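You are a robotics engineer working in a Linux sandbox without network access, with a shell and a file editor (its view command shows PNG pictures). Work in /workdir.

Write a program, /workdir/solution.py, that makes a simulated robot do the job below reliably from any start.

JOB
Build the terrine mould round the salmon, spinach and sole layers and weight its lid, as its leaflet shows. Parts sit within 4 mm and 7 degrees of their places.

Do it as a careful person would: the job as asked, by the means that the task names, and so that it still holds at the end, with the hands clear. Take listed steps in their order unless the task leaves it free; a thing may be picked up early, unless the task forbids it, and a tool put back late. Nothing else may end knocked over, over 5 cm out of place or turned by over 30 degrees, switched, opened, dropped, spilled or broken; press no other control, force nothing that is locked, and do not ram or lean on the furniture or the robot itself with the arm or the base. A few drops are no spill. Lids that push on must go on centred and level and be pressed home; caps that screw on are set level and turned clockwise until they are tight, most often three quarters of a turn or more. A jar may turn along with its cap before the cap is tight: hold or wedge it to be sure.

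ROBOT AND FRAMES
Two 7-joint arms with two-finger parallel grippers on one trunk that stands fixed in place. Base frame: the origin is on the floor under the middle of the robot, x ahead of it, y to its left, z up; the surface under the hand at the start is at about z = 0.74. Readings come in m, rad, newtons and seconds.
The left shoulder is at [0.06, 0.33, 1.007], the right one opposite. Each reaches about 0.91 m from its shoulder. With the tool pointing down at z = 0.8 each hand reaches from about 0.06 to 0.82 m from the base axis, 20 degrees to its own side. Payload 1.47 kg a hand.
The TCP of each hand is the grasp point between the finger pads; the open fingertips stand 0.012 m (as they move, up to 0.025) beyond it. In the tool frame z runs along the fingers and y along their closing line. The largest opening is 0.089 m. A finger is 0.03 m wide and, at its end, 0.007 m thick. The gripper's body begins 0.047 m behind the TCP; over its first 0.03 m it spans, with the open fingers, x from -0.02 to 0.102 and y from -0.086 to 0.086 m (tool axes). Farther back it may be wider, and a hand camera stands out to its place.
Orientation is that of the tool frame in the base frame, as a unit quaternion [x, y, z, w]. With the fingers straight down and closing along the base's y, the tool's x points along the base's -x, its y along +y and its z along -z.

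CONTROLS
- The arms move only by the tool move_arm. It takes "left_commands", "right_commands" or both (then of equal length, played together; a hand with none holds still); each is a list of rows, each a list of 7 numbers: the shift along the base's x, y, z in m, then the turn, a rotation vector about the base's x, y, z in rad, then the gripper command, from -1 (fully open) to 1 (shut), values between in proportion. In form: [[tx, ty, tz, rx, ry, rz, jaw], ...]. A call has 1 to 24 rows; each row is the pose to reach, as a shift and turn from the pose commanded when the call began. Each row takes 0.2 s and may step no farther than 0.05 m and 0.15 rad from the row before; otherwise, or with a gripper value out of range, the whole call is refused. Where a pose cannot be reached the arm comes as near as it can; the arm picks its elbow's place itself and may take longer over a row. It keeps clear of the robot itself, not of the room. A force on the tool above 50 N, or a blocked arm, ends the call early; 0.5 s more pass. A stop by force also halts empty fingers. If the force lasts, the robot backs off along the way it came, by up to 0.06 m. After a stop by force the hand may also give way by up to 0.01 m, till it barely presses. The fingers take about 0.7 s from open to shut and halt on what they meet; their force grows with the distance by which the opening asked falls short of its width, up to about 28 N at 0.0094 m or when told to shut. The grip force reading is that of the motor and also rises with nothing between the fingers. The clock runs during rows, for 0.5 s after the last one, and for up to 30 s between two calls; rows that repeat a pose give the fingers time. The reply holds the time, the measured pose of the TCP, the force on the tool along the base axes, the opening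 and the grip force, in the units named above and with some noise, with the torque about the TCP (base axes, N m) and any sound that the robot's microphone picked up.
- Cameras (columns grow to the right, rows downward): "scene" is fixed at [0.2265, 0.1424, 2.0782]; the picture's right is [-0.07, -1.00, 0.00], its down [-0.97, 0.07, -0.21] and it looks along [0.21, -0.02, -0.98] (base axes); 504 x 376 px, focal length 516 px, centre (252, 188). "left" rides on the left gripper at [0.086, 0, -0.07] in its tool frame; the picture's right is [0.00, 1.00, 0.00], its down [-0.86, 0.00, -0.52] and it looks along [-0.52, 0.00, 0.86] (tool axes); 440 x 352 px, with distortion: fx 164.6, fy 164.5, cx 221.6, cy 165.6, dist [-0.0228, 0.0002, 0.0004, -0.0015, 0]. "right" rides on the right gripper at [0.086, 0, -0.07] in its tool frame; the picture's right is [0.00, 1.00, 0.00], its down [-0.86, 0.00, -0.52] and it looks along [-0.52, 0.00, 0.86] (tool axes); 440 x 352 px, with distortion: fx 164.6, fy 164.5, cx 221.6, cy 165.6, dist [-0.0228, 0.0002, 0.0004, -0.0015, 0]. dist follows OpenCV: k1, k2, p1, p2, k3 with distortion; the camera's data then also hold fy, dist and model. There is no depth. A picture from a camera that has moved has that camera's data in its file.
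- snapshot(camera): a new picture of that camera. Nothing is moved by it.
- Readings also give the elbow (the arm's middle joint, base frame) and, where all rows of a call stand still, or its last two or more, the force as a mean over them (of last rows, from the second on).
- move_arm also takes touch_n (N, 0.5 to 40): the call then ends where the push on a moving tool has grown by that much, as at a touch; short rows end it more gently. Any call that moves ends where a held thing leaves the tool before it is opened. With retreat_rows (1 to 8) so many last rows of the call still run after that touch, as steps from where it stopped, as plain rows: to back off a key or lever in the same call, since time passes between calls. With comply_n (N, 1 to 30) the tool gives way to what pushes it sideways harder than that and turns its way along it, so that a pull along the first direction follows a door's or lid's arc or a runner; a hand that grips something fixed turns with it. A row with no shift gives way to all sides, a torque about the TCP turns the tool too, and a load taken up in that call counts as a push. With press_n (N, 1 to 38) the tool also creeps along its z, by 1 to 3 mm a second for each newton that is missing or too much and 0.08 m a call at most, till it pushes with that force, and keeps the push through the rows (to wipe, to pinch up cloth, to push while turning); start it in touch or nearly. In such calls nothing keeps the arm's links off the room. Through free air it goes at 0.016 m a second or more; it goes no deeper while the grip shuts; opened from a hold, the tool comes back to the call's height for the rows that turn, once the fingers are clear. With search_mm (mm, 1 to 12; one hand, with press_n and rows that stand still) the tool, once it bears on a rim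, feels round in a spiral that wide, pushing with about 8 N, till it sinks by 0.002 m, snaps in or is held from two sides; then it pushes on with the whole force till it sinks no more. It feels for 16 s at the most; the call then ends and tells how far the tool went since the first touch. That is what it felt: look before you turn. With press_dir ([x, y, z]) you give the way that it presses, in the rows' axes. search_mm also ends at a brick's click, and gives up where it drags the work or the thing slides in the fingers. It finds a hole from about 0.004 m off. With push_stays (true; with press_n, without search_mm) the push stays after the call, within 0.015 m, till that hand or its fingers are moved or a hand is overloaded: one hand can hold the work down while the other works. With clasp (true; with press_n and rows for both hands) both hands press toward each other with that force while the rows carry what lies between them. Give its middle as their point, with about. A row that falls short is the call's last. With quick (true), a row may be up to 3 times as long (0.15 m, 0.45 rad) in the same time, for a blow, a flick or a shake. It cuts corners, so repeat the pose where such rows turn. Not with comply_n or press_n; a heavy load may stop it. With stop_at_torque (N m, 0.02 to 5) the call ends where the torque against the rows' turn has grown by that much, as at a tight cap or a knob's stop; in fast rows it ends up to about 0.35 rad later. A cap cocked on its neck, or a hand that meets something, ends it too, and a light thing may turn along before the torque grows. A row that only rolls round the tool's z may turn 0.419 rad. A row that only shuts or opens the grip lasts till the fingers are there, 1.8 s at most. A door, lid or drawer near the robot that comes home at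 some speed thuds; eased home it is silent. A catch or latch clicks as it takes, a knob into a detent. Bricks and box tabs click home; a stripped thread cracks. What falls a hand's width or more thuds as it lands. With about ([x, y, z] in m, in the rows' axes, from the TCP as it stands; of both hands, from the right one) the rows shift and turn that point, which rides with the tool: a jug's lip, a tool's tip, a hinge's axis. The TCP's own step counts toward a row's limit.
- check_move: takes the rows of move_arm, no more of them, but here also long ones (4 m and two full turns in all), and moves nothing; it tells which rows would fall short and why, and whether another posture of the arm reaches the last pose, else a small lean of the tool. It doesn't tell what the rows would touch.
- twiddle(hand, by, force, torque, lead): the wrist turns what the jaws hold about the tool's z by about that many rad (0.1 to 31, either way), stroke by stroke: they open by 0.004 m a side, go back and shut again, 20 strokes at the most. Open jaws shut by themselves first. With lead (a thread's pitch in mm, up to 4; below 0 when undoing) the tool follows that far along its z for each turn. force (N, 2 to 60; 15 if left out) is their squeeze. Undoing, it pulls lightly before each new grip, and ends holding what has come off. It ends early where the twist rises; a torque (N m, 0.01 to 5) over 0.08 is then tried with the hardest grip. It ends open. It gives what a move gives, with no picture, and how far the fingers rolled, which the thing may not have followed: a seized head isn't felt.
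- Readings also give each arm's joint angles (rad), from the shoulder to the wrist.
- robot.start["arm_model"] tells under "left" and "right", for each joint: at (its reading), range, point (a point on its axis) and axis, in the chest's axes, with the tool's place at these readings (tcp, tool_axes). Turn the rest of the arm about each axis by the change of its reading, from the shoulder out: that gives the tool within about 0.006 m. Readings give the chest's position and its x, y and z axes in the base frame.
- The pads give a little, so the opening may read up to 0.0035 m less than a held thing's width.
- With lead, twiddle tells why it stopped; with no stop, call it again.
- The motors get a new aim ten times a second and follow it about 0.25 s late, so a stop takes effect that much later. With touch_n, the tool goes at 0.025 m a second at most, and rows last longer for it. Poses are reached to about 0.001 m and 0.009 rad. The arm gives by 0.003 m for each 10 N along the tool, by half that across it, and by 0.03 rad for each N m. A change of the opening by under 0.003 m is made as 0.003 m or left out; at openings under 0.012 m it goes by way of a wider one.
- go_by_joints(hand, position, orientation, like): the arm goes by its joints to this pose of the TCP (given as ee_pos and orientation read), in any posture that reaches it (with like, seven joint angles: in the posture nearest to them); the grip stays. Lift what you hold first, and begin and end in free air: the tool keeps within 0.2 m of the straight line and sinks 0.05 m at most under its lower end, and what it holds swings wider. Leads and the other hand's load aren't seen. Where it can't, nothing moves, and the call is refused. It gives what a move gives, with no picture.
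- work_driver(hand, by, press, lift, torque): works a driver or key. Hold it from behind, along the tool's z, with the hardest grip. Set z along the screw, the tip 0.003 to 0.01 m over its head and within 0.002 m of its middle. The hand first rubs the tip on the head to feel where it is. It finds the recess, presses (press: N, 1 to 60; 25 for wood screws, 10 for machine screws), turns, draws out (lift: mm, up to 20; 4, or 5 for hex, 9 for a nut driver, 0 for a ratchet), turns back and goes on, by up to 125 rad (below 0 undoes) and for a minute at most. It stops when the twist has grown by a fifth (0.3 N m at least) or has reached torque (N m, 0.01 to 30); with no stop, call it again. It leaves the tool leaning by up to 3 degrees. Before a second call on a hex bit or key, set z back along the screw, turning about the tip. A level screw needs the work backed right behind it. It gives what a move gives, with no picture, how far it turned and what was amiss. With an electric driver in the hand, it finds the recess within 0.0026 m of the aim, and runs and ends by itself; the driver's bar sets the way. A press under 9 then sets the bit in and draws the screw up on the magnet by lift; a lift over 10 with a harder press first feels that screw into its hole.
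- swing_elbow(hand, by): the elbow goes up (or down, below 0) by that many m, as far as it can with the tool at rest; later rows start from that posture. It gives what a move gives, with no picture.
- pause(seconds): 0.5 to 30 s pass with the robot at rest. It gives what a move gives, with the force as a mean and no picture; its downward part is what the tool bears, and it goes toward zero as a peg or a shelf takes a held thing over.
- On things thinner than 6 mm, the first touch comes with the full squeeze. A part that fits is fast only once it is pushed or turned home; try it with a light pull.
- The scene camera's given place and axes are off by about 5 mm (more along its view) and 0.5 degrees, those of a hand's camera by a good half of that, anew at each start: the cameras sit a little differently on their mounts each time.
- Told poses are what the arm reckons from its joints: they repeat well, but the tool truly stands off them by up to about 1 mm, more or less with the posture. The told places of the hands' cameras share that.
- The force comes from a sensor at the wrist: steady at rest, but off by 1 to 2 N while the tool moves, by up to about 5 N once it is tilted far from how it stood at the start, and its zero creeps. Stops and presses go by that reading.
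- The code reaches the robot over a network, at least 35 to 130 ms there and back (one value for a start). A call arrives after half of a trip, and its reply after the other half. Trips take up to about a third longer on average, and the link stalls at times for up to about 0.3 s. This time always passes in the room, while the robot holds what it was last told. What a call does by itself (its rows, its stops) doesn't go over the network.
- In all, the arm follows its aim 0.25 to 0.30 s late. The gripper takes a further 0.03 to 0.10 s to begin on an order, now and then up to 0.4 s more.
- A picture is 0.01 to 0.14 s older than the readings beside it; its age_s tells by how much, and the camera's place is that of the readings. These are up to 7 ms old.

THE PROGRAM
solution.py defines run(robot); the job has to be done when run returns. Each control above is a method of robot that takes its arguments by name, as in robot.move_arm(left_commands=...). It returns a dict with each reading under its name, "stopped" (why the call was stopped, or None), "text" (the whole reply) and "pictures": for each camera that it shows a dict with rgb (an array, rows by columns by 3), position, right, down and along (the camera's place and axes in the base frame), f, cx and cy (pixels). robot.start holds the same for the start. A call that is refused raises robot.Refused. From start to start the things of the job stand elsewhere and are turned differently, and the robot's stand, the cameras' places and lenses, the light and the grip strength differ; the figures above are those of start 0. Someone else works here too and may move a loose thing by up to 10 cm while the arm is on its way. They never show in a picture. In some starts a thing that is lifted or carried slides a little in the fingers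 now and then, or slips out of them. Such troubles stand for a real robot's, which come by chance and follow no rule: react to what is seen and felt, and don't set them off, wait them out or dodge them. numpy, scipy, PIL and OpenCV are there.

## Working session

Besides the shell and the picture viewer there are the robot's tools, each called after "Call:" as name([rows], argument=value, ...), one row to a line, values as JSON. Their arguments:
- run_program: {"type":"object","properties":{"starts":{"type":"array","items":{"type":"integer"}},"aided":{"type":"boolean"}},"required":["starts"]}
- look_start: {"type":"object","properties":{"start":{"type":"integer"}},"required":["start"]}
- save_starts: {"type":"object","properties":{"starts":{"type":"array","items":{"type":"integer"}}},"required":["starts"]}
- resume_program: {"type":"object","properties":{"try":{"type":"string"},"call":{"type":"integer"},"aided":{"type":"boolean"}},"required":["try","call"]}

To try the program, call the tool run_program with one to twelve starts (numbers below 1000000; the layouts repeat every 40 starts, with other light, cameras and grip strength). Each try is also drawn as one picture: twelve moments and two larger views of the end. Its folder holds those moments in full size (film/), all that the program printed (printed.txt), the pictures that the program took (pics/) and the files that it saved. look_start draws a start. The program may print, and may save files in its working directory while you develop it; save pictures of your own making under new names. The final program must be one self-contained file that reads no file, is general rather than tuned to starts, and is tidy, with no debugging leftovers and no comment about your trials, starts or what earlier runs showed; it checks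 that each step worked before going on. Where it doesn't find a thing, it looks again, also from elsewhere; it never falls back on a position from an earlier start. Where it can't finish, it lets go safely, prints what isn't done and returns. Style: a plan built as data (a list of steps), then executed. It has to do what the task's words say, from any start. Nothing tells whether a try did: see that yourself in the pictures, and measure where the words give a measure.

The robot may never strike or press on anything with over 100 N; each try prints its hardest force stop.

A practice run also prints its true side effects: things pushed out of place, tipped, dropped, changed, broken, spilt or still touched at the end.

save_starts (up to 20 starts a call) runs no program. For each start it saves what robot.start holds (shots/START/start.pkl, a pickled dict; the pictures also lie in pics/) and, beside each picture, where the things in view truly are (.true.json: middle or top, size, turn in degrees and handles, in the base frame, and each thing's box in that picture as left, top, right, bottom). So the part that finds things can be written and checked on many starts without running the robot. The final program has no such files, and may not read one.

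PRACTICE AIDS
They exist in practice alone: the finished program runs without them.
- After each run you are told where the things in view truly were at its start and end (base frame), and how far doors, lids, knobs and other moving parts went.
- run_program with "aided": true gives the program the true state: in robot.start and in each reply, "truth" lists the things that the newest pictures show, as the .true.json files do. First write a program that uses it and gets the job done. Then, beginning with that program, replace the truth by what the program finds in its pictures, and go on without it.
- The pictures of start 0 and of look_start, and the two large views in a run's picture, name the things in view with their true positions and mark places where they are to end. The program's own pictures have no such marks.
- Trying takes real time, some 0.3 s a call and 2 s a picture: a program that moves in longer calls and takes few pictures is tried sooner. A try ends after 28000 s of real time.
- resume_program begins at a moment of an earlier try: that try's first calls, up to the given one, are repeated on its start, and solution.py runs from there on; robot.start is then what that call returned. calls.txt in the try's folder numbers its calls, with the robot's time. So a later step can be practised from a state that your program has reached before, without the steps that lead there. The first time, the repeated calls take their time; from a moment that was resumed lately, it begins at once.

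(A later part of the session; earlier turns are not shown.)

```bash
cd /workdir; cat src/f_job.py
```

```text
# ---------------------------------------------------------------- the job

COUNTER = (240, 880, -460, 500)
SURVEY = ((380, 220, 0.5, 0.0), (550, 200, 0.5, 0.0), (660, 150, math.pi, 0.4))   # x, y to the arm's side, roll, lean
SURE, LIKELY, POSSIBLE = 0.42, 0.34, 0.27   # merits of a match
NUDGES = ((0, 0), (0, 0), (0.7, 0), (-0.7, 0), (0, 0.7), (0, -0.7), (1.5, 0), (-1.5, 0), (0, 1.4), (0, -1.4))


@dataclass(order=True)
class Match:
    merit: float
    pose: np.ndarray = field(compare=False)
    score: float = field(compare=False)   # of the search that led to it


def half_turns(pose):
    return round(heading(pose) / math.pi) * math.pi


def square(centre, half):
    return centre[0] - half, centre[0] + half, centre[1] - half, centre[1] + half


def resting_spread(thing, shift):
    """How far a thing may be from where it was seen. A clamp, or a thing that was disturbed, may rest askew on something."""
    kind = thing.kind
    height, tilt = (2.5, 0.06) if kind is CLAMP else (1.0, 0.03) if thing.disturbed else (0.4, 0.003)
    unturned = kind is WEIGHT and thing.pose[2, 2] > 0.9
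    return shift, shift, height, tilt, tilt, 1e-4 if unturned else shift / np.ptp(kind.shape.places[:, 0]) * 2


def rests(kind, heights, tilt=(0, 0, 0)):
    """The ways in which a thing may lie at these heights, as poses over the origin."""
    poses = [frame(turn=tilt) @ frame(turn=(fall, 0, 0)) @ frame(-kind.shape.middle) for fall in (0, *kind.falls)]
    return [raised(pose, height - apply(pose, kind.shape.places)[:, 2].min()) for pose in poses for height in heights]


def plausibility(places, others):
    """Falls from 1 as a thing floats, or sinks into the counter or into others."""
    foot, gaps = places[:, 2].min(), others.distance(places)
    if foot > TABLE + 30 and gaps.min() > 8:
        return 0.0
    return (gaps > -1.5).mean() / (1 + 0.1 * max(TABLE - 0.5 - foot, 0))


def misfit(thing, seat):
    """How far the thing is from the seat: along the seat's x, y and z, and its turn."""
    error = inverse(seat) @ thing.pose
    yaw = 0.0 if thing.kind is WEIGHT else wrapped(heading(error), math.pi)
    return np.array([*error[:3, 3], math.hypot(yaw, math.acos(min(error[2, 2], 1)))])


class Job:
    def __init__(self, robot):
        self.arms = [Arm(robot, name) for name in ("left", "right")]
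        self.things = []
        self.base = None
        self.at_first = None   # the counter as it was at the start

    def every(self, kind):
        return [thing for thing in self.things if thing.kind is kind]

    def besides(self, *things):
        return [other for other in self.things if other not in things]

    def known(self, *things):
        return union(other.shape for other in self.besides(*things))

    def screen(self, *things):
        """What may hide these things."""
        return union(other.shape for other in self.besides(*things) if other.kind not in (RACK, TRAY))

    def built(self):
        return [thing for thing in self.things if thing.place is not None]

    def open_layer(self):
        """The top layer, as long as the walls are not all round it."""
        enclosed = all(wall.place is not None for wall in self.every(END_WALL))
        return [] if enclosed else [thing for thing in self.built() if thing.kind in LAYERS][-1:]

    def mould(self):
        return union(thing.shape for thing in self.built())

    def nearest(self, spot):
        return min(self.arms, key=lambda arm: np.linalg.norm(spot - arm.shoulder))

    def use(self, arm):
        for other in self.arms:
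            if other is not arm:
                other.park()

    # ------------------------------------------------------------ finding things

    def survey(self):
        views = []
        for arm in self.arms:
            self.use(arm)
            for x, y, roll, lean in SURVEY:
                arm.travel(arm.over(x, y * arm.side, 985, roll, lean))
                views.append(arm.look())
        return views

    def look_around(self, arm, spot, height):
        self.use(arm)
        arm.set_opening(WIDEST)
        views = []
        for roll in (0.6, 2.4, 4.2):
            pose = arm.over(*spot[:2], height, roll) @ level(-20, 45)
            pose = level(*unit(arm.wrist(pose)[:2]) * min(arm.slack(pose) - 35, 0)) @ pose
            (arm.move if views else arm.travel)(pose)
            views.append(arm.look())
        return views

    def locate(self, thing, views, area, ways):
        """The best match for the thing in the area, starting from these ways of lying."""
        kind, screen, best = thing.kind, self.screen(thing), Match(0.0, thing.pose, 0.0)
        evidence = Evidence(views, self.known(thing), screen)

        def matches(score, guess):
            starts = [(guess, 5 if kind is LONG_WALL else 3, 0.0)] if abs(guess[2, :3]).max() > 0.999 else []
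            if thing.disturbed:
                starts.append((fit(kind.shape, guess, views, screen, (4, 4, 4, 0.13, 0.13, 0.06))[0], 2, 0.025))
            for pose, shift, doubt in starts:
                pose, _ = fit(kind.shape, pose, views, screen, resting_spread(replace(thing, pose=pose), shift))
                shape = kind.shape.at(pose)
                share, worth = evidence.share(shape), score ** 0.25 * plausibility(shape.places, screen)
                if thing.handled and share * worth > best.merit:   # edges that were there at the start belong to something else
                    share -= max(self.at_first.share(shape) - 0.15, 0)
                yield Match(share * worth - doubt, pose, score)

        for pictures in (views, evidence.rests) if thing.disturbed else (views,):
            guesses = [guess for rest in ways for guess in itertools.islice(search(kind, rest, pictures, area, screen), 3)]
            for count, guess in enumerate(sorted(guesses, key=lambda guess: -guess[0])[:30]):
                if count < (10 if thing.disturbed else 4) or best.merit < SURE:
                    best = max(best, *matches(*guess))
            if best.merit > SURE:
                break
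        chance = np.random.default_rng(0)
        for _ in range(30 if thing.disturbed and best.merit < SURE else 0):   # rocks the match about points on its edges
            pivot = level(*chance.choice(apply(best.pose, kind.shape.places)))
            best = max(best, *matches(best.score, pivot @ frame(turn=chance.normal(0, 0.2, 3)) @ inverse(pivot) @ best.pose))
        LOG('locate', kind.name, apply(best.pose, kind.shape.middle), 'tilt %.0f' % np.degrees(np.arccos(min(best.pose[2, 2], 1))), round(np.degrees(heading(best.pose))), round(best.merit, 2))  # DEV
        return best

    def calibrate(self, arm, survey):
        """Corrects where the camera sits on the hand, from pictures of the base."""
        views = self.look_around(arm, self.base.pose[:3, 3], 885) + [view for view in survey if view.arm is arm]
        matches = []
        for shift in ((0, 0), (4, 0), (-4, 0), (0, 4), (0, -4)):
            arm.mount = CAMERA_MOUNT
            pose, share = fit(BASE.shape, self.base.pose @ level(*shift), views, Shape(), (5, 5, 0.3, 0.002, 0.002, 0.04),
                              mount_spread=(2.5, 2.5, 4, 0.005, 0.005, 0.005))
            matches.append((pose, share, arm.mount))
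        self.base.pose, share, arm.mount = max(matches, key=lambda match: match[1])
        LOG('calibrate', arm.name, self.base.pose[:3, 3], round(share, 2), (inverse(CAMERA_MOUNT) @ arm.mount)[:3, 3], turn_of(inverse(CAMERA_MOUNT) @ arm.mount) * 1e3)  # DEV
        return share > 0.55

    def take_stock(self):
        self.base = Thing(BASE, level(z=TABLE), level())
        self.things = [self.base]
        for _ in range(3):
            views = self.survey()
            _, self.base.pose = next(search(BASE, level(z=TABLE), views, COUNTER, Shape()))
            if all(self.calibrate(arm, views) for arm in self.arms[::-1]):
                break
        else:
            raise Trouble("the base was not found")
        for kind in (TRAY, SALMON, SPINACH, SOLE, RACK, CLAMP, CLAMP, WEIGHT, WEIGHT, LID):
            thing = Thing(kind, level(z=TABLE))
            area = square(self.every(TRAY)[0].pose[:2, 3], 110) if kind in LAYERS else COUNTER
            thing.pose = self.locate(thing, views, area, rests(kind, [kind.foot])).pose
            self.things.append(thing)
            if kind is RACK:
                self.find_walls(thing, views)
        self.at_first = Evidence(views, self.known(), self.screen().grown(5))

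    def find_walls(self, rack, views):
        """The rack looks much the same from each side; the walls that stand in it tell how it is turned."""
        loaded = RACK.shape + union(wall.shape.at(slot) for wall, slot in RACK_SLOTS)
        rack.pose, _ = best_fit(loaded, [rack.pose @ level(yaw=k * SQUARE) for k in range(4)], views, self.screen(rack),
                                resting_spread(rack, 3))
        LOG('rack', rack.pose[:3, 3], round(np.degrees(heading(rack.pose))), _)  # DEV
        self.things += [Thing(wall, rack.pose @ slot) for wall, slot in RACK_SLOTS]

    def find_near(self, thing, pose):
        kind, spot = thing.kind, apply(pose, thing.kind.shape.middle)
        stack = max(other.shape.places[:, 2].max() for other in self.built() if other.kind in (BASE, *LAYERS))
        heights = {TABLE, TABLE + 9, TABLE + 18, kind.foot, stack, self.mould().places[:, 2].max()}
        heights |= {TABLE + step.places[0][2, 3] for step in PLAN if step.kind is kind}
        askew = [rest for tilt in ((0.3, 0, 0), (0, 0.3, 0)) for rest in rests(kind, [TABLE, TABLE + 9, stack], tilt)]
        views = self.look_around(self.nearest(spot), spot, HIGH)
        return self.locate(thing, views, square(spot, 130), rests(kind, heights) + askew)

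    def find_again(self, thing, widely):
        """Looks round the place where the thing was last known and, if that leaves doubt, over the whole counter."""
        thing.disturbed = True
        match = self.find_near(thing, thing.pose)
        if widely or match.merit < LIKELY:
            far = self.find_near(thing, self.locate(thing, self.survey(), COUNTER, rests(thing.kind, [TABLE])).pose)
            match = far if far.merit > max(match.merit + 0.1, LIKELY) else match
        if match.merit < POSSIBLE:
            raise Trouble(f"the {thing.kind.name} was not found")
        thing.evidence = 0.33 if np.linalg.norm((match.pose - thing.pose)[:3, 3]) < 4 else 0.45
        thing.pose = raised(match.pose, max(TABLE - apply(match.pose, thing.kind.shape.places)[:, 2].min(), 0))
        self.settle(thing)

    def settle(self, thing):
        """A thing that seems nearly level, with nothing under it to hold it askew, rests flat on what is under its middle."""
        shape, others = thing.kind.shape, self.known(thing)
        axes = np.vstack([thing.pose[:3, :3].T, -thing.pose[:3, :3].T])[[2] if thing.kind is CLAMP else slice(None)]
        lean = np.cross(axes[axes[:, 2].argmax()], (0, 0, 1))
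        flat = frame(turn=unit(lean) * math.asin(np.linalg.norm(lean))) @ frame(turn=turn_of(thing.pose)) @ frame(-shape.middle)
        x, y, _ = apply(thing.pose, shape.middle)
        for foot in (TABLE, thing.kind.foot):
            pose = level(x, y, foot - apply(flat, shape.places)[:, 2].min()) @ flat
            stray = abs(apply(pose, shape.places) - thing.shape.places).max()
            borne = foot == TABLE or others.distance(np.array([[x, y, foot - 2]])) < 0
            if stray < 10 and borne and others.distance(apply(raised(pose, 1.5), shape.places)).min() > 0.5:
                thing.pose, thing.disturbed = pose, False
                LOG('settled', foot, round(stray, 1))  # DEV
                return

    def find_mould(self, views):
        """Makes sure where the base stands, with all that is built on it."""
        spot = self.base.pose[:3, 3]
        with contextlib.suppress(Trouble):
            return self.sight_mould(views, 3)
        kind = Kind("mould", self.mould().at(inverse(self.base.pose)), ANY_COLOUR)
        for _, pose in itertools.islice(search(kind, level(z=TABLE), views, square(spot, 140), Shape()), 4):
            with contextlib.suppress(Trouble):
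                return self.sight_mould(views, 3, pose @ level(yaw=half_turns(inverse(pose) @ self.base.pose)))
        raise Trouble("the mould was not found")

    def look_over(self, missing=None, widely=False):
        """Looks afresh at the mould, for a missing thing, and at the top layer, which a falling part may have shifted."""
        spot = self.base.pose[:3, 3]
        views = self.look_around(self.nearest(spot), spot, HIGH)
        self.find_mould(views)
        if missing:
            self.find_again(missing, widely)
        for layer in self.open_layer():
            layer.disturbed = False
            match = self.locate(layer, views, square(self.base.pose[:2, 3], 60), [level(z=TABLE + layer.place[2, 3])])
            layer.pose = match.pose if match.merit > POSSIBLE else layer.pose

    def sight(self, thing, views, spread):
        """Corrects a loose thing's pose from near pictures, of which the last has to show it."""
        kind, screen = thing.kind, self.screen(thing)
        pose, share = fit(kind.shape, thing.pose, views, screen, spread)
        if not views[1:]:   # the sides of a long thing match even where its ends do not
            along = best_fit(kind.shape, [thing.pose @ level(shift) for shift in (-22, -11, 11, 22)], views, screen, spread)
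            pose = along[0] if along[1] > max(share + 0.15, 0.85) else pose
        _, share = fit(kind.shape, pose, views[-1:], screen, resting_spread(thing, 0.3))
        LOG('sight', kind.name, pose[:3, 3], pose[:3, 3] - thing.pose[:3, 3], turn_of(pose @ inverse(thing.pose)) * 1e3, round(share, 2))  # DEV
        if share < thing.evidence - (0.07 if views[1:] else 0):
            raise Trouble(f"the {kind.name} is not where it was")
        thing.pose = pose

    def sight_mould(self, views, shift, guess=None):
        """Corrects the pose of the base with all that is built on it."""
        before = self.base.pose
        guess = level(*before[:2, 3], TABLE, heading(before)) if guess is None else guess
        pose, share = fit(self.mould().at(inverse(before)), guess, views, self.screen(*self.built()),
                          (shift, shift, 0.6, 0.002, 0.002, shift / 150))
        LOG('mould', pose[:3, 3], (inverse(before) @ pose)[:3, 3], turn_of(inverse(before) @ pose) * 1e3, round(share, 2))  # DEV
        if share < 0.4:
            raise Trouble("the mould is not where it was")
        for thing in self.built():
            thing.pose = pose @ inverse(before) @ thing.pose

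    def sight_load(self, thing, grip, view):
        """Where the thing is, which may have slid down in the fingers. Returns by how much."""
        shape, pose = thing.kind.held or thing.kind.shape, view.tool @ inverse(grip.tool)
        drops = np.arange(-3, grip.hold.depth, 0.5)
        scores = slide_scores(shape, pose, view, self.screen(thing), drops)
< truncated lines 277-300 >
...or plan in plans]
        plan = min(plans, key=lambda moves: sum(effort(chosen) for _, _, chosen in moves))
        thing, place, chosen = min(plan, key=lambda move: effort(move[2]))
        for grip in chosen: LOG('\nCHOOSE', thing.kind.name, thing.pose[:3, 3], place[:3, 3], grip.arm.name, 'cost %.1f' % grip.cost, 'tilt %.0f' % np.degrees(np.arcsin((inverse(grip.hold.face) @ grip.tool)[2, 0])), 'depth', grip.hold.depth, 'room', grip.hold.room, grip.hold.shove, 'lean', grip.hold.lean, 'at', grip.hold.face[:3, 3])  # DEV
        return thing, place, chosen

    def clear_height(self, load, start, goal, ignored=()):
        """How high the TCP has to be for the load, given in the tool frame, to pass over what lies between two poses."""
        way = np.linspace(start[:2, 3], goal[:2, 3], 20)
        places = self.known(*ignored).places
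        passed = np.linalg.norm(places[:, None, :2] - way, axis=2).min(1) < 125
        hang = max((pose[2, 3] - apply(pose, load.places)[:, 2]).max() for pose in (start, goal))
        return places[passed, 2].max(initial=TABLE) + hang + 24

    def pick(self, thing, grip):
        """Looks at the thing from above, and takes it."""
        arm = grip.arm
        self.use(arm)
        arm.set_opening(grip.hold.width + grip.hold.room)
        tool = grip.taking(thing.pose)
        aside = (thing.shape.middle - (tool @ CAMERA_MOUNT)[:3, 3])[:2]
        overhead = level(*unit(aside) * np.clip(np.linalg.norm(aside) - 30, 0, 60)) @ tool
        overhead = arm.across(thing.pose, tool[2, 3]) if thing.kind in LAYERS else overhead
        height = max(self.clear_height(hand(arm.asked), tool, overhead) - tool[2, 3], 60)
        arm.travel(arm.within_reach(raised(overhead, height)))
        view = arm.look()
        self.sight(thing, [view], resting_spread(thing, 4))
        ready = grip.taking(thing.pose, grip.hold.depth + 6)
        arm.move(raised(ready, tool[2, 3] + height - ready[2, 3]))
        self.take(thing, grip, view)

    def take(self, thing, grip, view):
        """Looks at the thing again from close by, and shuts the fingers on it."""
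        arm, hold = grip.arm, grip.hold

        def approach(out, stride, touch):
            if arm.move(grip.taking(thing.pose, out), stride, touch):
                thing.barred += (arm.pose[:3, 1],)
                raise Trouble(f"the hand met something beside the {thing.kind.name}")

        approach(hold.depth + 6, 10, 4)
        self.sight(thing, [view, arm.look()], resting_spread(thing, 0.6))
        approach(3, 3, 3)
        if not hold.feel:
            approach(0, 1.5, 3)
        elif arm.move(grip.taking(thing.pose, -6), 0.6, touch=1.5):
            arm.lift(fingertip(hold.width) - fingertip(arm.opening), 1.5)
        arm.set_opening(hold.squeeze)
        thing.disturbed, grip.origin, grip.opening = True, arm.aimed, arm.opening
        self.check_hold(thing, grip)
        thing.handled = True
        slip = inverse(arm.look().tool @ inverse(grip.tool) @ hold.face) @ thing.pose @ hold.face
        LOG('slip', slip[:3, 3], turn_of(slip) * 1e3, 'w %.1f/%.1f' % (arm.opening, arm.squeeze))  # DEV
        along_pads = frame(slip[:3, 3] * (1, 0, 1), turn_of(slip) * (0, 1, 0))
        grip.tool = hold.face @ inverse(along_pads) @ inverse(hold.face) @ grip.tool

    def hand_over(self, thing, giver, taker, place):
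        """The taker gets the thing out of the giver's fingers, and brings it upright."""
        spot, upright = thing.shape.middle, self.base.pose @ place @ taker.flip
        giver.arm.lift(20, 7)
        self.check_hold(thing, giver)
        helper = Thing(Kind("hand", hand(giver.hold.width), ANY_COLOUR), meeting(giver, taker) @ giver.tool)
        self.things.append(helper)
        try:
            giver.arm.travel(helper.pose)
            self.check_hold(thing, giver)
            helper.pose, thing.pose = giver.arm.pose, giver.part()
            taker.arm.set_opening(taker.hold.width + taker.hold.room)
            taker.arm.travel(taker.taking(thing.pose, 70))
            view = taker.arm.look()
            self.sight(thing, [view], (2.5, 2.5, 2.5, 0.07, 0.07, 0.07))
            self.take(thing, taker, view)
        except Trouble:
            self.let_go(taker)
            taker.arm.park()
            giver.arm.travel(raised(giver.origin, 150))
            raise
        finally:
            self.things.remove(helper)
        self.let_go(giver)
        giver.arm.park()
        taker.origin = level(*spot[:2], TABLE, heading(upright)) @ taker.tool
        taker.arm.travel(raised(upright @ taker.tool, 150))
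        taker.opening = taker.arm.opening

    def check_hold(self, thing, grip):
        if abs(grip.arm.opening - grip.hold.width + 0.8) > 2.5 or grip.arm.squeeze < 1.5:
            raise Trouble(f"the {thing.kind.name} is not in the fingers")
        if grip.arm.opening < 0.92 * grip.opening:
            raise Trouble(f"the {thing.kind.name} has slid to the fingertips")

    def carry(self, thing, grip, goal):
        """Takes the thing over what is on its way, and down to the goal."""
        arm = grip.arm
        load = hand(arm.opening) + thing.kind.shape.at(inverse(grip.tool))
        height = max(self.clear_height(load, arm.pose, goal, [thing]), goal[2, 3], arm.pose[2, 3] + 25)
        arm.lift(20, 7)
        self.check_hold(thing, grip)
        arm.rise(height)
        arm.move(raised(goal, height - goal[2, 3]), 30)
        if height > goal[2, 3] + 2:
            arm.move(goal, 15)
        self.check_hold(thing, grip)

    def aim(self, thing, grip, step, place, shift):
        """From one picture of both: the seat on the mould, and how far the held thing has slid."""
        view = grip.arm.look()
        slide = self.sight_load(thing, grip, view)
        self.sight_mould([view], shift)
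        mouth, strays = np.array([0, 0, max(step.entries, default=0.0)]), []
        for guide in self.every(step.guides):
            guide.pose, _ = fit(guide.kind.shape, guide.pose, [view], self.screen(guide), (0.5, 0.5, 0.2, 0.002, 0.002, 0.003))
            flip = level(yaw=half_turns(inverse(self.base.pose @ guide.place) @ guide.pose))
            strays.append(apply(guide.pose @ flip @ inverse(guide.place) @ place, mouth) - apply(self.base.pose @ place, mouth))
            LOG('guide', misfit(guide, self.base.pose @ guide.place) * (1, 1, 1, 1e3), round(_, 2))  # DEV
        stray = np.mean(strays, axis=0)[:2] if strays else (0, 0)
        base = level(*self.base.pose[:3, 3], heading(self.base.pose))
        return level(*stray) @ base @ place, slide

    def insert(self, thing, grip, step, place):
        """Brings the held thing down through each narrow opening till it stands on its seat."""
        arm, entries = grip.arm, step.entries or (0,)

        def lower(height, stride, offset, touch=2.5):
            touched = arm.move(seat @ raised(offset, height + slide) @ grip.flip @ grip.tool, stride, touch)
            self.check_hold(thing, grip)
            return touched

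        def reached():
            return (inverse(seat) @ grip.part())[2, 3] - slide

        self.carry(thing, grip, raised(self.base.pose @ place @ grip.flip @ grip.tool, entries[0] + 24))
        seat, slide = self.aim(thing, grip, step, place, 3)
        for entry, following in zip(entries, entries[1:] + (None,)):
            for nudge in NUDGES:
                offset = level(*nudge) @ (step.sidle[0] if following else level())
                lower(entry + 6, 4, offset)
                seat, slide = self.aim(thing, grip, step, place, 1)
                touched = lower(entry + 3, 1.5, offset)
                touched = touched or entry and lower(entry - 3.5, 0.7, offset)
                touched = touched or following and lower(following + 6, 3, offset)
                LOG('entry', entry, nudge, touched, 'height %.1f' % reached())  # DEV
                if not touched or not entry or reached() < 2:
                    break
                arm.lift(5, 2.5)
            else:
                raise Trouble(f"the {thing.kind.name} does not go in")
            if following and step.sidle[1:]:
                seat, slide = self.aim(thing, grip, step, place, 1)
                for offset in step.sidle[1:]:
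                    lower(following + 6, 0.7, offset, touch=6)
        floor = max(grip.hold.short - slide, -3) if grip.hold.short else -3
        touched = touched or reached() > max(floor, 0) + 4 and lower(max(floor, 0) + 3, 3, offset, touch=4)
        touched = touched or lower(floor, 0.7, offset, touch=1.5)
        LOG('seat', touched, 'height %.1f' % reached())  # DEV
        if reached() + slide > grip.hold.depth + 3:
            raise Trouble(f"the {thing.kind.name} sticks")
        thing.pose = raised(grip.part(), -slide)

    def let_go(self, grip):
        arm, grip.origin = grip.arm, None
        arm.set_opening(max(grip.hold.width + 12, arm.asked))
        out = (grip.part() @ grip.hold.face)[:3, 2]
        arm.move(level(*out * 25) @ arm.aimed, 8)
        arm.move(level(*out * 35) @ arm.aimed, 20)

    def back_off(self, thing, grip):
        """Puts the thing back if it is still held, and takes the hand away."""
        if grip.origin is not None:
            grip.opening = 0.0
            with contextlib.suppress(Trouble):
                self.check_hold(thing, grip)
                if np.linalg.norm((grip.arm.pose - grip.origin)[:2, 3]) > 3:
                    self.carry(thing, grip, raised(grip.origin, 40))
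                grip.arm.move(grip.origin, 1.5, touch=2.5)
            thing.pose = grip.part()
        self.let_go(grip)

    def measure(self, thing, place, views):
        """Sets the pose of a thing that was let go over its place. Returns the share of its edges that are seen."""
        kind, screen = thing.kind, self.screen(thing)
        pose, drops = level(*thing.pose[:2, 3], TABLE + place[2, 3], heading(thing.pose)), np.arange(-26, 1.0)
        scores = sum(slide_scores(kind.shape, pose, view, screen, drops) for view in views)
        spread = (1.5, 1.5, 0.6, 0.03 if kind is LONG_WALL else 0.006, 0.006, 1e-4 if kind is WEIGHT else 0.02)
        starts = [raised(pose, -drop) for drop in {0, drops[scores.argmax()]}]
        thing.pose, share = best_fit(kind.shape, starts, views, screen, spread)
        LOG('INSPECT', thing.kind.name, round(share, 2), misfit(thing, self.base.pose @ place) * (1, 1, 1, 1e3), 'top %.1f' % apply(inverse(self.base.pose @ place) @ thing.pose, np.array([0, 0, 74]))[1] if kind is LONG_WALL else '', drops[scores.argmax()], '%.2f/%.2f' % (scores.max(), scores[abs(drops - drops[scores.argmax()]) > 2.5].max()))  # DEV
        return share

    def inspect(self, thing, arm, step, place):
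        """Looks along and across the mould to see that the thing sits in its place, and its fellow still does."""
        views = [arm.look()]
        height = max(self.clear_height(hand(arm.opening), arm.pose, arm.across(self.base.pose, HIGH)), TABLE + 130)
        arm.rise(height)
        arm.move(arm.across(self.base.pose, height))
        views.append(arm.look())
        self.sight_mould(views, 1)
        fellows = [(other, other.place) for other in self.every(LONG_WALL) if step.kind is LONG_WALL and other.place is not None]
        for other, place in [(thing, place)] + fellows:
            if self.measure(other, place, views) < other.evidence:
                raise Trouble(f"the {other.kind.name} is not seen in its place")
            other.place = place if all(abs(misfit(other, self.base.pose @ place)) < step.tolerance) else None

    def square_up(self, layer):
        """Pushes the layers back into line with the sides of the fingers, wherever the top one stands out."""
        layers = [thing for thing in self.built() if thing.kind in LAYERS]
        for turn, half, opening in ((SQUARE, 24, 60), (-SQUARE, 24, 60), (0, 68, 14), (math.pi, 68, 14)):
            side = self.base.pose @ level(yaw=turn)
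            excess = apply(inverse(side), layer.shape.places)[:, 0].max() - half
            if excess < 3.2:
                continue
            out, pushes = level(*side[:2, 0] * (excess + 6)), []
            for arm, flip in itertools.product(self.arms, (0, math.pi)):
                goal = side @ level(half + 15.3, 0, 23 + fingertip(opening), flip) @ DOWN
                cost = reach_cost(arm, out @ goal, 70) + crowding_cost(hand(opening), out @ goal, self.things)
                pushes.append((cost + crowding_cost(hand(opening), goal, self.besides(*layers)), arm, goal))
            cost, arm, goal = min(pushes, key=lambda push: push[0])
            LOG('PUSH', turn, 'excess %.1f cost %.1f' % (excess, cost))  # DEV
            if cost < math.inf:
                self.use(arm)
                arm.set_opening(opening)
                arm.travel(raised(out @ goal, 70))
                if not arm.move(out @ goal, 10, touch=3):
                    arm.move(goal, 1, touch=6)
                    arm.move(level(*side[:2, 0] * 5) @ arm.aimed, 3)
                self.look_over()

    def do(self, step):
        """Takes each part of the step to its place. After trouble it looks afresh and tries again."""
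        missing, doubts = None, 0
        for _ in range(10):
            grip = None
            try:
                if missing:
                    self.look_over(missing, widely=doubts % 3 == 0)
                    missing = None
                for layer in self.open_layer():
                    self.square_up(layer)
                thing, place, chosen = self.choose(step)
                if not chosen:
                    missing = thing
                    raise Trouble(f"no grip takes the {step.kind.name} to its place")
                grip, *takers = chosen
                self.pick(thing, grip)
                for taker in takers:
                    self.hand_over(thing, grip, taker, place)
                    grip = taker
                self.insert(thing, grip, step, place)
                self.let_go(grip)
                self.inspect(thing, grip.arm, step, place)
            except Trouble as trouble:
                print("Once more:", trouble)
                LOG('TROUBLE', trouble)  # DEV
                doubts += 1
                if grip:
                    missing = thing if thing.place is None else None
                    with contextlib.suppress(Trouble):
                        self.back_off(thing, grip)
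            if all(other.place is not None for other in self.every(step.kind)):
                return
        raise Trouble(f"the {step.kind.name} does not get to its place")


def run(robot):
    job, left = Job(robot), list(PLAN)
    try:
        job.take_stock()
        while left:
            job.do(left[0])
            del left[0]
        print("The mould is built.")
    except Trouble as reason:
        print(f"Stopped, as {reason}. Not done:", ", ".join(step.kind.name for step in left))
    for arm in job.arms:
        with contextlib.suppress(Trouble):
            arm.park()
```

```bash
cd /workdir; sed -n 272,305p src/f_job.py; ps -o pid,etime,time,cmd -p 29189; cat /tmp/f0.txt
```

```text
    def sight_load(self, thing, grip, view):
        """Where the thing is, which may have slid down in the fingers. Returns by how much."""
        shape, pose = thing.kind.held or thing.kind.shape, view.tool @ inverse(grip.tool)
        drops = np.arange(-3, grip.hold.depth, 0.5)
        scores = slide_scores(shape, pose, view, self.screen(thing), drops)
        slide = drops[np.argmax(scores + 0.06 * (abs(drops) < 1))]
        LOG('load', thing.kind.name, slide, '%.2f/%.2f' % (scores.max(), scores[abs(drops - slide) > 2.5].max()))  # DEV
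        slide = slide if slide > 1.2 else 0.0
        thing.pose = raised(pose, -slide)
        return slide

    # ------------------------------------------------------------ handling things

    def choose(self, step):
        """The next part of the step, its place and its grips, such that the other part can follow."""
        loose = [thing for thing in self.every(step.kind) if thing.place is None]
        free = [place for place in step.places if not any(thing.place is place for thing in self.things)]
        lift = max(step.entries, default=0) + 14

        def move(thing, place):
            seat = self.base.pose @ place
            way = union(step.kind.shape.at(raised(seat, height)) for height in range(2, 100, 15))
            blocked = any(way.distance(other.shape.places).min() < 3 for other in loose if other is not thing)
            return thing, place, [] if blocked else choose_grips(self.arms, thing, self.besides(thing), seat, lift)

        astray = [(thing, place) for thing, place in itertools.product(loose, free)
                  if all(abs(misfit(thing, self.base.pose @ place)) < (15, 15, 30, 0.4))]
        plans = [astray[:1]] if astray else [zip(loose, places) for places in itertools.permutations(free)]
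        plans = [[move(thing, place) for thing, place in plan] for plan in plans]
        plan = min(plans, key=lambda moves: sum(effort(chosen) for _, _, chosen in moves))
        thing, place, chosen = min(plan, key=lambda move: effort(move[2]))
        for grip in chosen: LOG('\nCHOOSE', thing.kind.name, thing.pose[:3, 3], place[:3, 3], grip.arm.name, 'cost %.1f' % grip.cost, 'tilt %.0f' % np.degrees(np.arcsin((inverse(grip.hold.face) @ grip.tool)[2, 0])), 'depth', grip.hold.depth, 'room', grip.hold.room, grip.hold.shove, 'lean', grip.hold.lean, 'at', grip.hold.face[:3, 3])  # DEV
        return thing, place, chosen

  PID     ELAPSED     TIME CMD
```

```bash
cd /workdir; cat src/c_vision.py; cat bench.py; cat feat.py | head -60
```

```text
# ---------------------------------------------------------------- seeing

def camera_pose(picture):
    pose = np.eye(4)
    axes = np.array([picture["right"], picture["down"], picture["along"]]).T
    pose[:3, :3] = Rotation.from_matrix(axes).as_matrix()
    pose[:3, 3] = np.array(picture["position"]) * 1000
    return pose


def sample(image, pixels):
    pixels = pixels.astype(np.float32)
    return cv2.remap(image, pixels[..., 0], pixels[..., 1], cv2.INTER_LINEAR)


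class View:
    """A picture from a hand's camera."""

    def __init__(self, picture, arm):
        self.lens, self.arm = picture, arm
        self.tool = camera_pose(picture) @ inverse(CAMERA_MOUNT)
        self.image = picture["rgb"].astype(np.float32)
        smooth = cv2.GaussianBlur(self.image, (0, 0), 0.5)
        self.slopes = [cv2.Scharr(smooth, -1, 1 - axis, axis, scale=1 / 32) for axis in (0, 1)]
        self.clear = np.zeros(self.image.shape[:2], np.uint8)
        self.clear[3:284, 3:-3] = 1
        for _, _, corners in fingers(arm.opening).solids:
            hull = cv2.convexHull(self.project(apply(self.tool, corners)).round().astype(np.int32))
            cv2.fillConvexPoly(self.clear, hull, 0)
        self.clear = cv2.erode(self.clear, np.ones((3, 3), np.uint8))

    @property
    def camera(self):
        return self.tool @ self.arm.mount

    def project(self, points):
        x, y, depth = np.moveaxis(apply(inverse(self.camera), points), -1, 0)
        x, y = x / np.maximum(depth, 1e-3), y / np.maximum(depth, 1e-3)
        k1, k2, p1, p2, k3 = self.lens["dist"]
        square = np.minimum(x * x + y * y, 5.0)
        scale = 1 + square * (k1 + square * (k2 + square * k3))
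        u = self.lens["f"] * (x * scale + 2 * p1 * x * y + p2 * (square + 2 * x * x)) + self.lens["cx"] - 0.5
        v = self.lens["fy"] * (y * scale + p1 * (square + 2 * y * y) + 2 * p2 * x * y) + self.lens["cy"] - 0.5
        return np.where((square < 5.0)[..., None], np.stack([u, v], -1), -100.0)

    def shows(self, pixels):
        column, row = np.moveaxis(pixels.round().astype(int), -1, 0)
        return self.clear[np.clip(row, 0, self.clear.shape[0] - 1), np.clip(column, 0, self.clear.shape[1] - 1)] > 0

    def without(self, shape):
        """The picture with the edges of the shape left out."""
        places, pieces = shape.outline(self.camera[:3, 3], soft=True)
        ends = np.stack([self.project(places + side * pieces / 2) for side in (-1, 1)], 1).round().astype(np.int32)
        view = copy.copy(self)
        view.clear = cv2.polylines(self.clear.copy(), list(ends[(ends > -50).all((1, 2))]), False, 0, 2)
        return view

    def likeness(self, colour):
        """Per pixel, how near it comes to a colour that is given against that of the counter."""
        logs = np.log(self.image + 12)
        tints = np.dstack([logs[..., 0] - logs[..., 1], logs[..., 2] - logs[..., 1], logs.mean(2)])
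        seen = tints[self.clear > 0]
        counter = np.median(seen[seen[:, 2] > np.median(seen[:, 2])], axis=0)
        misses = (tints - counter - colour[:3]) / colour[3:]
        return np.exp(-0.5 * dot(misses, misses)).astype(np.float32)

    def profiles(self, shape, others, offsets, soft=False):
        """For each edge point in sight: its place, its weight, the pixels it crosses per mm, and the contrast across it."""
        eye = self.camera[:3, 3]
        places, pieces = shape.outline(eye, soft)
        pixels = self.project(places)
        tangent = self.project(places + pieces / 2) - self.project(places - pieces / 2)
        length = np.linalg.norm(tangent, axis=1)
        keep = self.shows(pixels) & (length > 0.3) & ~others.hides(places, eye, 0.3)
        places, pixels, tangent, weights = places[keep], pixels[keep], unit(tangent[keep]), np.minimum(length[keep] / 2, 1)
        if not len(places):
            return places, weights, places, np.zeros((0, len(offsets)))
        normal = tangent[:, ::-1] * (-1, 1)
        rates = np.stack([dot(self.project(places + step) - pixels, normal) * 10 for step in np.eye(3) / 10], 1)
        line = pixels[:, None] + normal[:, None] * offsets[:, None]
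        dx, dy = (sum(sample(slope, line + k * tangent[:, None]) for k in (-0.8, 0, 0.8)) / 3 for slope in self.slopes)
        across, beside = (np.linalg.norm(dx * way[:, :1, None] + dy * way[:, 1:, None], axis=2) for way in (normal, tangent))
        return places, weights, rates, np.maximum(across - 0.5 * beside, 0) * self.shows(line)


def leverage(places, rates, pivot):
    """Pixels crossed per shift along, and turn about, the axes of the pivot."""
    return np.hstack([rates @ pivot[:3, :3], np.cross(places - pivot[:3, 3], rates) @ pivot[:3, :3]])


def sweep(lever, weights, contrast, offsets, now, reach):
    """The step, in spreads, that lays most edge points on edges of the picture."""
    telling = weights * np.sqrt(dot(lever @ np.linalg.inv(lever.T @ lever + 30 * np.eye(len(now))), lever))
    worth = contrast / (contrast + 5) * (telling / telling.mean())[:, None]
    rows = np.arange(len(lever))

    def best(steps):
        columns = np.clip(((steps @ lever.T - offsets[0]) / (offsets[1] - offsets[0])).round(), 0, len(offsets) - 1)
        return steps[np.argmax(worth[rows, columns.astype(int)].mean(1) - 0.004 * dot(now + steps, now + steps))]

    step = best(np.random.default_rng(0).normal(size=(2500, lever.shape[1])) * reach * np.linspace(0, 1, 2500)[:, None] ** 0.4)
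    for way in list(np.linalg.eigh(lever.T @ lever)[1].T[::-1]) * 2:
        step = best(step + np.sinh(np.linspace(-3, 3, 101))[:, None] * reach / 5 * way)
    return step


def refine(lever, weights, contrast, offsets, now, radius):
    """A robust least-squares step, in spreads, toward the nearest edges; and the share of points that lie on one."""
    left, middle, right = contrast[:, :-2], contrast[:, 1:-1], contrast[:, 2:]
    peaks = np.where((middle > left) & (middle >= right), middle * np.exp(-2 * (offsets[1:-1] / radius) ** 2), 0)
    rows, columns = np.arange(len(lever)), peaks.argmax(1)
    left, middle, right = left[rows, columns], middle[rows, columns], right[rows, columns]
    miss = offsets[columns + 1] + (offsets[1] - offsets[0]) / 2 * (left - right) / np.minimum(left + right - 2 * middle, -1e-6)
    trust = np.clip((middle - 2) / 8, 0, 1) * (peaks.max(1) > 0.1)
    step = np.zeros(lever.shape[1])
    for _ in range(6):
        pull = weights * trust / (1 + ((miss - lever @ step) / (0.3 * radius)) ** 2) ** 2
        step = np.linalg.solve(lever.T @ (lever * pull[:, None]) + np.eye(len(step)), lever.T @ (pull * miss) - now)
    return step, np.average((trust > 0.1) & (abs(miss - lever @ step) < 0.8), weights=weights)


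def fit(shape, pose, views, others, spread, mount_spread=None):
    """Lays the shape's edges on those of the pictures. Returns its pose and the share of edge points seen.

    The spread tells how far the pose may be off along and about level axes through the middle of its foot.
    With mount_spread, the place of the camera on its hand is corrected too.
    """
    pivot = level(*apply(pose, shape.middle)[:2], apply(pose, shape.places)[:, 2].min(), heading(pose))
    spreads = np.r_[spread, () if mount_spread is None else mount_spread]
    now, found, share = np.zeros(len(spreads)), pose, 0.0
    for reach, radius in ((1.0, 30), (0.4, 12), (0, 3), (0, 2), (0, 2)):
        offsets = np.arange(-radius - 1, radius + 1.1, 0.5)
        parts = []
        for view in views:
            places, weights, rates, contrast = view.profiles(shape.at(found), others, offsets, soft=reach > 0)
            lever = np.hstack([leverage(places, rates, pivot), -leverage(places, rates, view.camera)])
            parts.append((lever[:, :len(spreads)] * spreads, weights, contrast))
        edges = [np.concatenate(values) for values in zip(*parts)]
        if len(edges[0]) < 12:
            return pose, 0.0
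        if reach:
            step = sweep(*edges, offsets, now, reach)
        else:
            step, share = refine(*edges, offsets, now, radius)
        now += step
        found = pivot @ frame(*(now * spreads)[:6].reshape(2, 3)) @ inverse(pivot) @ pose
        if mount_spread is not None:
            views[0].arm.mount = views[0].arm.mount @ frame(*(step * spreads)[6:].reshape(2, 3))
    return found, share


def best_fit(shape, poses, views, others, spread):
    return max((fit(shape, pose, views, others, spread) for pose in poses), key=lambda match: match[1])


class Evidence:
    """Pictures in which the edges of known things count for nothing."""

    def __init__(self, views, known, screen):
        self.views, self.rests, self.screen = views, [view.without(known) for view in views], screen

    def share(self, shape):
        """The share of the shape's edge points that lie on a further edge."""
        hits, count = 0.0, 5.0
        for whole, rest in zip(self.views, self.rests):
            _, weights, _, contrast = rest.profiles(shape, self.screen, np.linspace(-1, 1, 5))
            inner = contrast[:, 1:-1]
            hits += weights @ ((inner > 2.8) & (inner > contrast[:, :-2]) & (inner >= contrast[:, 2:])).any(1)
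            count += (weights.sum() + whole.profiles(shape, self.screen, np.zeros(1))[1].sum()) / 2
        return hits / count


def slide_scores(shape, pose, view, others, drops):
    """How well the picture shows the shape lower than the pose by each of these lengths."""
    scores = []
    for drop in drops:
        _, weights, rates, contrast = view.profiles(shape.at(raised(pose, -drop)), others, np.array([-0.4, 0, 0.4, -1.6, 1.6]))
        peak = np.maximum(contrast[:, :3].max(1) - contrast[:, 3:].mean(1), 0)
        telling = weights * np.minimum(abs(rates[:, 2]), 0.5) ** 2
        scores.append((telling * peak / (peak + 4)).sum() / (telling.sum() + 0.5))
    return np.array(scores)


def plan_maps(views, likenesses, ground):
    """The pictures laid on a level grid: edge direction (cosine and sine of twice its angle) and likeness of colour."""
    total, weights = 0.0, 0.02
    for view, likeness in zip(views, likenesses):
        pixels = view.project(ground)
        flat = cv2.GaussianBlur(np.log(sample(view.image, pixels) + 30), (0, 0), 0.6)
        dx, dy = (cv2.Scharr(flat, -1, axis, 1 - axis, scale=1 / 32) for axis in (0, 1))
        power = dot(dx, dx) + dot(dy, dy) + 0.025 ** 2
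        maps = np.dstack([(dot(dx, dx) - dot(dy, dy)) / power, 2 * dot(dx, dy) / power, sample(likeness, pixels)])
        rays = view.camera[:3, 3] - ground
        weight = cv2.erode(view.shows(pixels).astype(np.uint8), np.ones((3, 3))) * (rays[..., 2] ** 2 / dot(rays, rays)) ** 2
        total, weights = total + maps * weight[..., None], weights + weight[..., None]
    maps = cv2.GaussianBlur((total / weights).astype(np.float32), (0, 0), 0.7)
    maps[..., :2] -= 0.7 * cv2.GaussianBlur(maps, (0, 0), 5)[..., :2]
    return maps.transpose(2, 0, 1).copy()


def search(kind, rest, views, area, taken):
    """Yields (score, pose), best first, where the area (x from, x to, y from, y to) looks like the thing from above."""
    shape = (kind.sketch or kind.shape).at(rest)
    upper = shape.ways[:, 1:, 2].max(1) > 0.1
    tops = Shape(shape.solids, shape.places[upper], shape.ways[upper], shape.roundings[upper])
    places, along = tops.outline(np.array([0, 0, 1e5]))
    places, along = (values[::len(places) // 60 or 1] for values in (places, unit(along)))
    cell, span = 2.0, np.linalg.norm(places[:, :2], axis=1).max()
    border, inset = math.ceil(span / cell), 0.85 if span > 120 else 0.6
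    xs, ys = (np.arange(area[k] - border * cell, area[k + 1] + border * cell, cell) for k in (0, 2))
    grid = np.stack(np.meshgrid(xs, ys, indexing="ij"), -1)
    likenesses = [view.likeness(kind.colour) for view in views]
    heights, crosswise = (places[:, 2] / 4).round(), (abs(along[:, 1]) > 0.7).astype(int)
    maps = {z: plan_maps(views, likenesses, np.dstack([grid, np.full(grid.shape[:2], places[heights == z, 2].mean())]))
            for z in set(heights)}
    spots = grid[border:-border, border:-border]
    best, best_yaw = np.zeros((2, *spots.shape[:2]))

    def shifted(layer, place):
        i, j = (border + round(value / cell) for value in place[:2])
        return layer[i:i + len(spots), j:j + spots.shape[1]]

    for yaw in np.arange(0, 2 * math.pi / (kind.turns if rest[2, 2] > 0.999 else 1), 5 / span):
        edges, colour = np.zeros((2, *best.shape), np.float32), np.zeros(best.shape, np.float32)
        for place, way, z, group in zip(apply(level(yaw=yaw), places), along, heights, crosswise):
            twice = 2 * (math.atan2(way[1], way[0]) + yaw)
            edges[group] -= math.cos(twice) * shifted(maps[z][0], place) + math.sin(twice) * shifted(maps[z][1], place)
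            colour += shifted(maps[z][2], place * inset)
        weaker = (edges / np.bincount(crosswise)[:, None, None].astype(np.float32)).min(0)
        score = (edges.sum(0) / len(places) + weaker) / 2 * np.sqrt(colour / len(places))
        best_yaw[score > best] = yaw
        best = np.maximum(best, score)
    spots, best, best_yaw = spots.reshape(-1, 2), best.ravel(), best_yaw.ravel()
    for z in np.linspace(shape.places[:, 2].min() + 3, shape.places[:, 2].max() - 3, 3):
        best[taken.distance(np.c_[spots, np.full(len(spots), z)]) < 2] = 0
    while best.max() > 0:
        k = best.argmax()
        yield best[k], level(*spots[k], 0, best_yaw[k]) @ rest
        best[np.linalg.norm(spots - spots[k], axis=1) < 25] = 0

from dev import *
import dev
from replay import Rob
K={k.name:k for k in KN.values()}
def cases(pattern):
    for f in sorted(glob.glob(f'/workdir/runs/{pattern}/cases.pkl')):
        d=f.split('/')[-2]; C=pickle.load(open(f,'rb')); V=None; seen=[]
        for n,c in enumerate(C):
            name=c['things'][c['index']][0]; kind=K[name]
            twins=[apply(p,kind.shape.middle) for i,(k,p,_) in enumerate(c['things']) if k==name and i!=c['index']]
            T=[t for t in c['truth'] if t['name'].endswith(name) and all(np.linalg.norm(np.array(t['centre'])*1e3-w)>12 for w in twins)]
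            if not T: continue
            t=T[-1]; m=np.array(t['centre'])*1e3; a=c['area']
            inside=a[0]<m[0]<a[1] and a[2]<m[1]<a[3]
            key=(name,len(c['views']),inside)
            if any(k==key and np.linalg.norm(m-w)<8 for k,w in seen): continue
            seen.append((key,m))
            if V is None: V,_=load_rec(d)
            job=Job(Rob(d)); job.things=[Thing(K[k],p,pl) for k,p,pl in c['things']]; job.base=job.things[0]
            def views(ids):
                out=[V[i] for i in ids]
                for v in out: v.arm.mount=c['mounts'][v.arm.name]
                return out
            job.first_views=views(c['first']); job.first_things=[Thing(K[k],p) for k,p in c['first_parts']]
            job.first_parts=union(t.shape for t in job.first_things if t.kind not in (RACK,TRAY)).grown(5)
            job.at_first=Evidence(job.first_views,union(t.shape for t in job.first_things),job.first_parts)
            thing=job.things[c['index']]; thing.disturbed=True; thing.handled=c['handled']
            yield dict(id=f'{d[:3]}_{d[9:]}.{n}',job=job,thing=thing,views=views(c['views']),area=a,mid=m,tilt=t['tilt'],inside=inside,result=c['result'])
def ways_of(job,kind,near):
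    if not near: return rests(kind,[TABLE])
    got=[]
    j=Job.__new__(Job); j.__dict__.update(job.__dict__); j.look_around=lambda *a:None; j.locate=lambda t,v,a,w: got.extend(w)
    j.find_near(Thing(kind,np.eye(4)),np.eye(4)); return got
if __name__=='__main__':
    for c in cases(sys.argv[1]):
        e=np.linalg.norm(apply(c['result'][1],c['thing'].kind.shape.middle)-c['mid'])
        print(c['id'],c['thing'].kind.name[:6],len(c['views']),'in' if c['inside'] else 'OUT','t%d'%c['tilt'],'m%.2f'%c['result'][0],'e%.0f'%e,end=' | ')
from bench import *
import copy, replay
def without(self, shape, thick=2):
    view = copy.copy(self); view.clear = self.clear.copy()
    places, pieces = shape.outline(self.camera[:3, 3], soft=True)
    ends = np.stack([self.project(places - pieces / 2), self.project(places + pieces / 2)], 1).round().astype(np.int32)
    cv2.polylines(view.clear, list(ends[(ends > -50).all((1, 2))]), False, 0, thick)
    return view
def count(shape,views,screen): return sum(v.profiles(shape,screen,np.zeros(1))[1].sum() for v in views)
def hits(shape,views,screen):
    off=np.arange(-3,3.1,.5); n=h=0
    for v in views:
        p,w,r,c=v.profiles(shape,screen,off)
        if not len(p): continue
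        l,m,rr=c[:,:-2],c[:,1:-1],c[:,2:]
        pk=np.where((m>l)&(m>=rr),m,0)[:,abs(off[1:-1])<0.8].max(1)
        n+=w.sum(); h+=(w*(pk>2.8)).sum()
    return h,n
def extra():
    d='044_start267'; job=replay.load_state(d,'/tmp/s267.pkl'); job.first_views=job.views(replay.numbers(d)[:6])
    j0=replay.mkjob(d); job.at_first=j0.at_first
    ew=max(job.every(END_WALL),key=lambda t:t.pose[1,3]); ew.disturbed=ew.handled=True
    yield dict(id='267',job=job,thing=ew,views=job.views([249,251,253]),area=square((500,150),130),mid=np.array([475.5,134,758.5]),tilt=60,inside=True)
if __name__=='__main__':
  out=[]; part=int(sys.argv[2])
  for n,c in enumerate(itertools.chain(extra() if sys.argv[1]=='045_*' else [],cases(sys.argv[1]))):
    if n%2!=part: continue
    job,thing,views=c['job'],c['thing'],c['views']; kind=thing.kind; screen=job.screen(thing)
    known=union(o.shape for o in job.besides(thing)); fresh=[without(v,known) for v in views]
    first=[without(v,union(t.shape for t in job.first_things)) for v in job.first_views]
    ways=ways_of(job,kind,len(views)==3); rows=[]
    for variant,vs in (('plain',views),('fresh',fresh)):
        guesses=sorted([g for rest in ways for g in itertools.islice(search(kind,rest,vs,c['area'],screen),3)],key=lambda g:-g[0])[:24]
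        for rank,(score,guess) in enumerate(guesses):
            starts=[(guess,5 if kind is LONG_WALL else 3,0.0)] if abs(guess[2,:3]).max()>.999 else []
            starts.append((fit(kind.shape,guess,views,screen,(4,4,4,.13,.13,.06))[0],2,.025))
            for pose,shift,doubt in starts:
                pose,share=fit(kind.shape,pose,views,screen,resting_spread(replace(thing,pose=pose),shift))
                sh=kind.shape.at(pose); tilt=np.degrees(np.arccos(np.clip(pose[2,2],-1,1)))
                r=dict(variant=variant,rank=rank,score=score,doubt=doubt,share=share,pose=pose,err=np.linalg.norm(sh.middle-c['mid']),tilt=tilt,plaus=plausibility(sh.places,screen),
                   all=hits(sh,views,screen),fresh=hits(sh,fresh,screen),gap=known.distance(sh.places).min(),foot=sh.places[:,2].min(),free=(screen.distance(sh.places)>-1.5).mean())
                if share>.3:
                    r['old']=fit(kind.shape,pose,job.first_views,job.first_parts,(1,1,1,.01,.01,.01))[1]; r['oldh']=hits(sh,first,job.first_parts)
                rows.append(r)
    out.append(dict(id=c['id'],kind=kind.name,n=len(views),inside=c['inside'],tilt=c['tilt'],handled=thing.handled,rows=rows)); print(c['id'],end=' ',flush=True)
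    pickle.dump(out,open(f'/tmp/feat_{sys.argv[1][:3]}_{part}.pkl','wb'))
```

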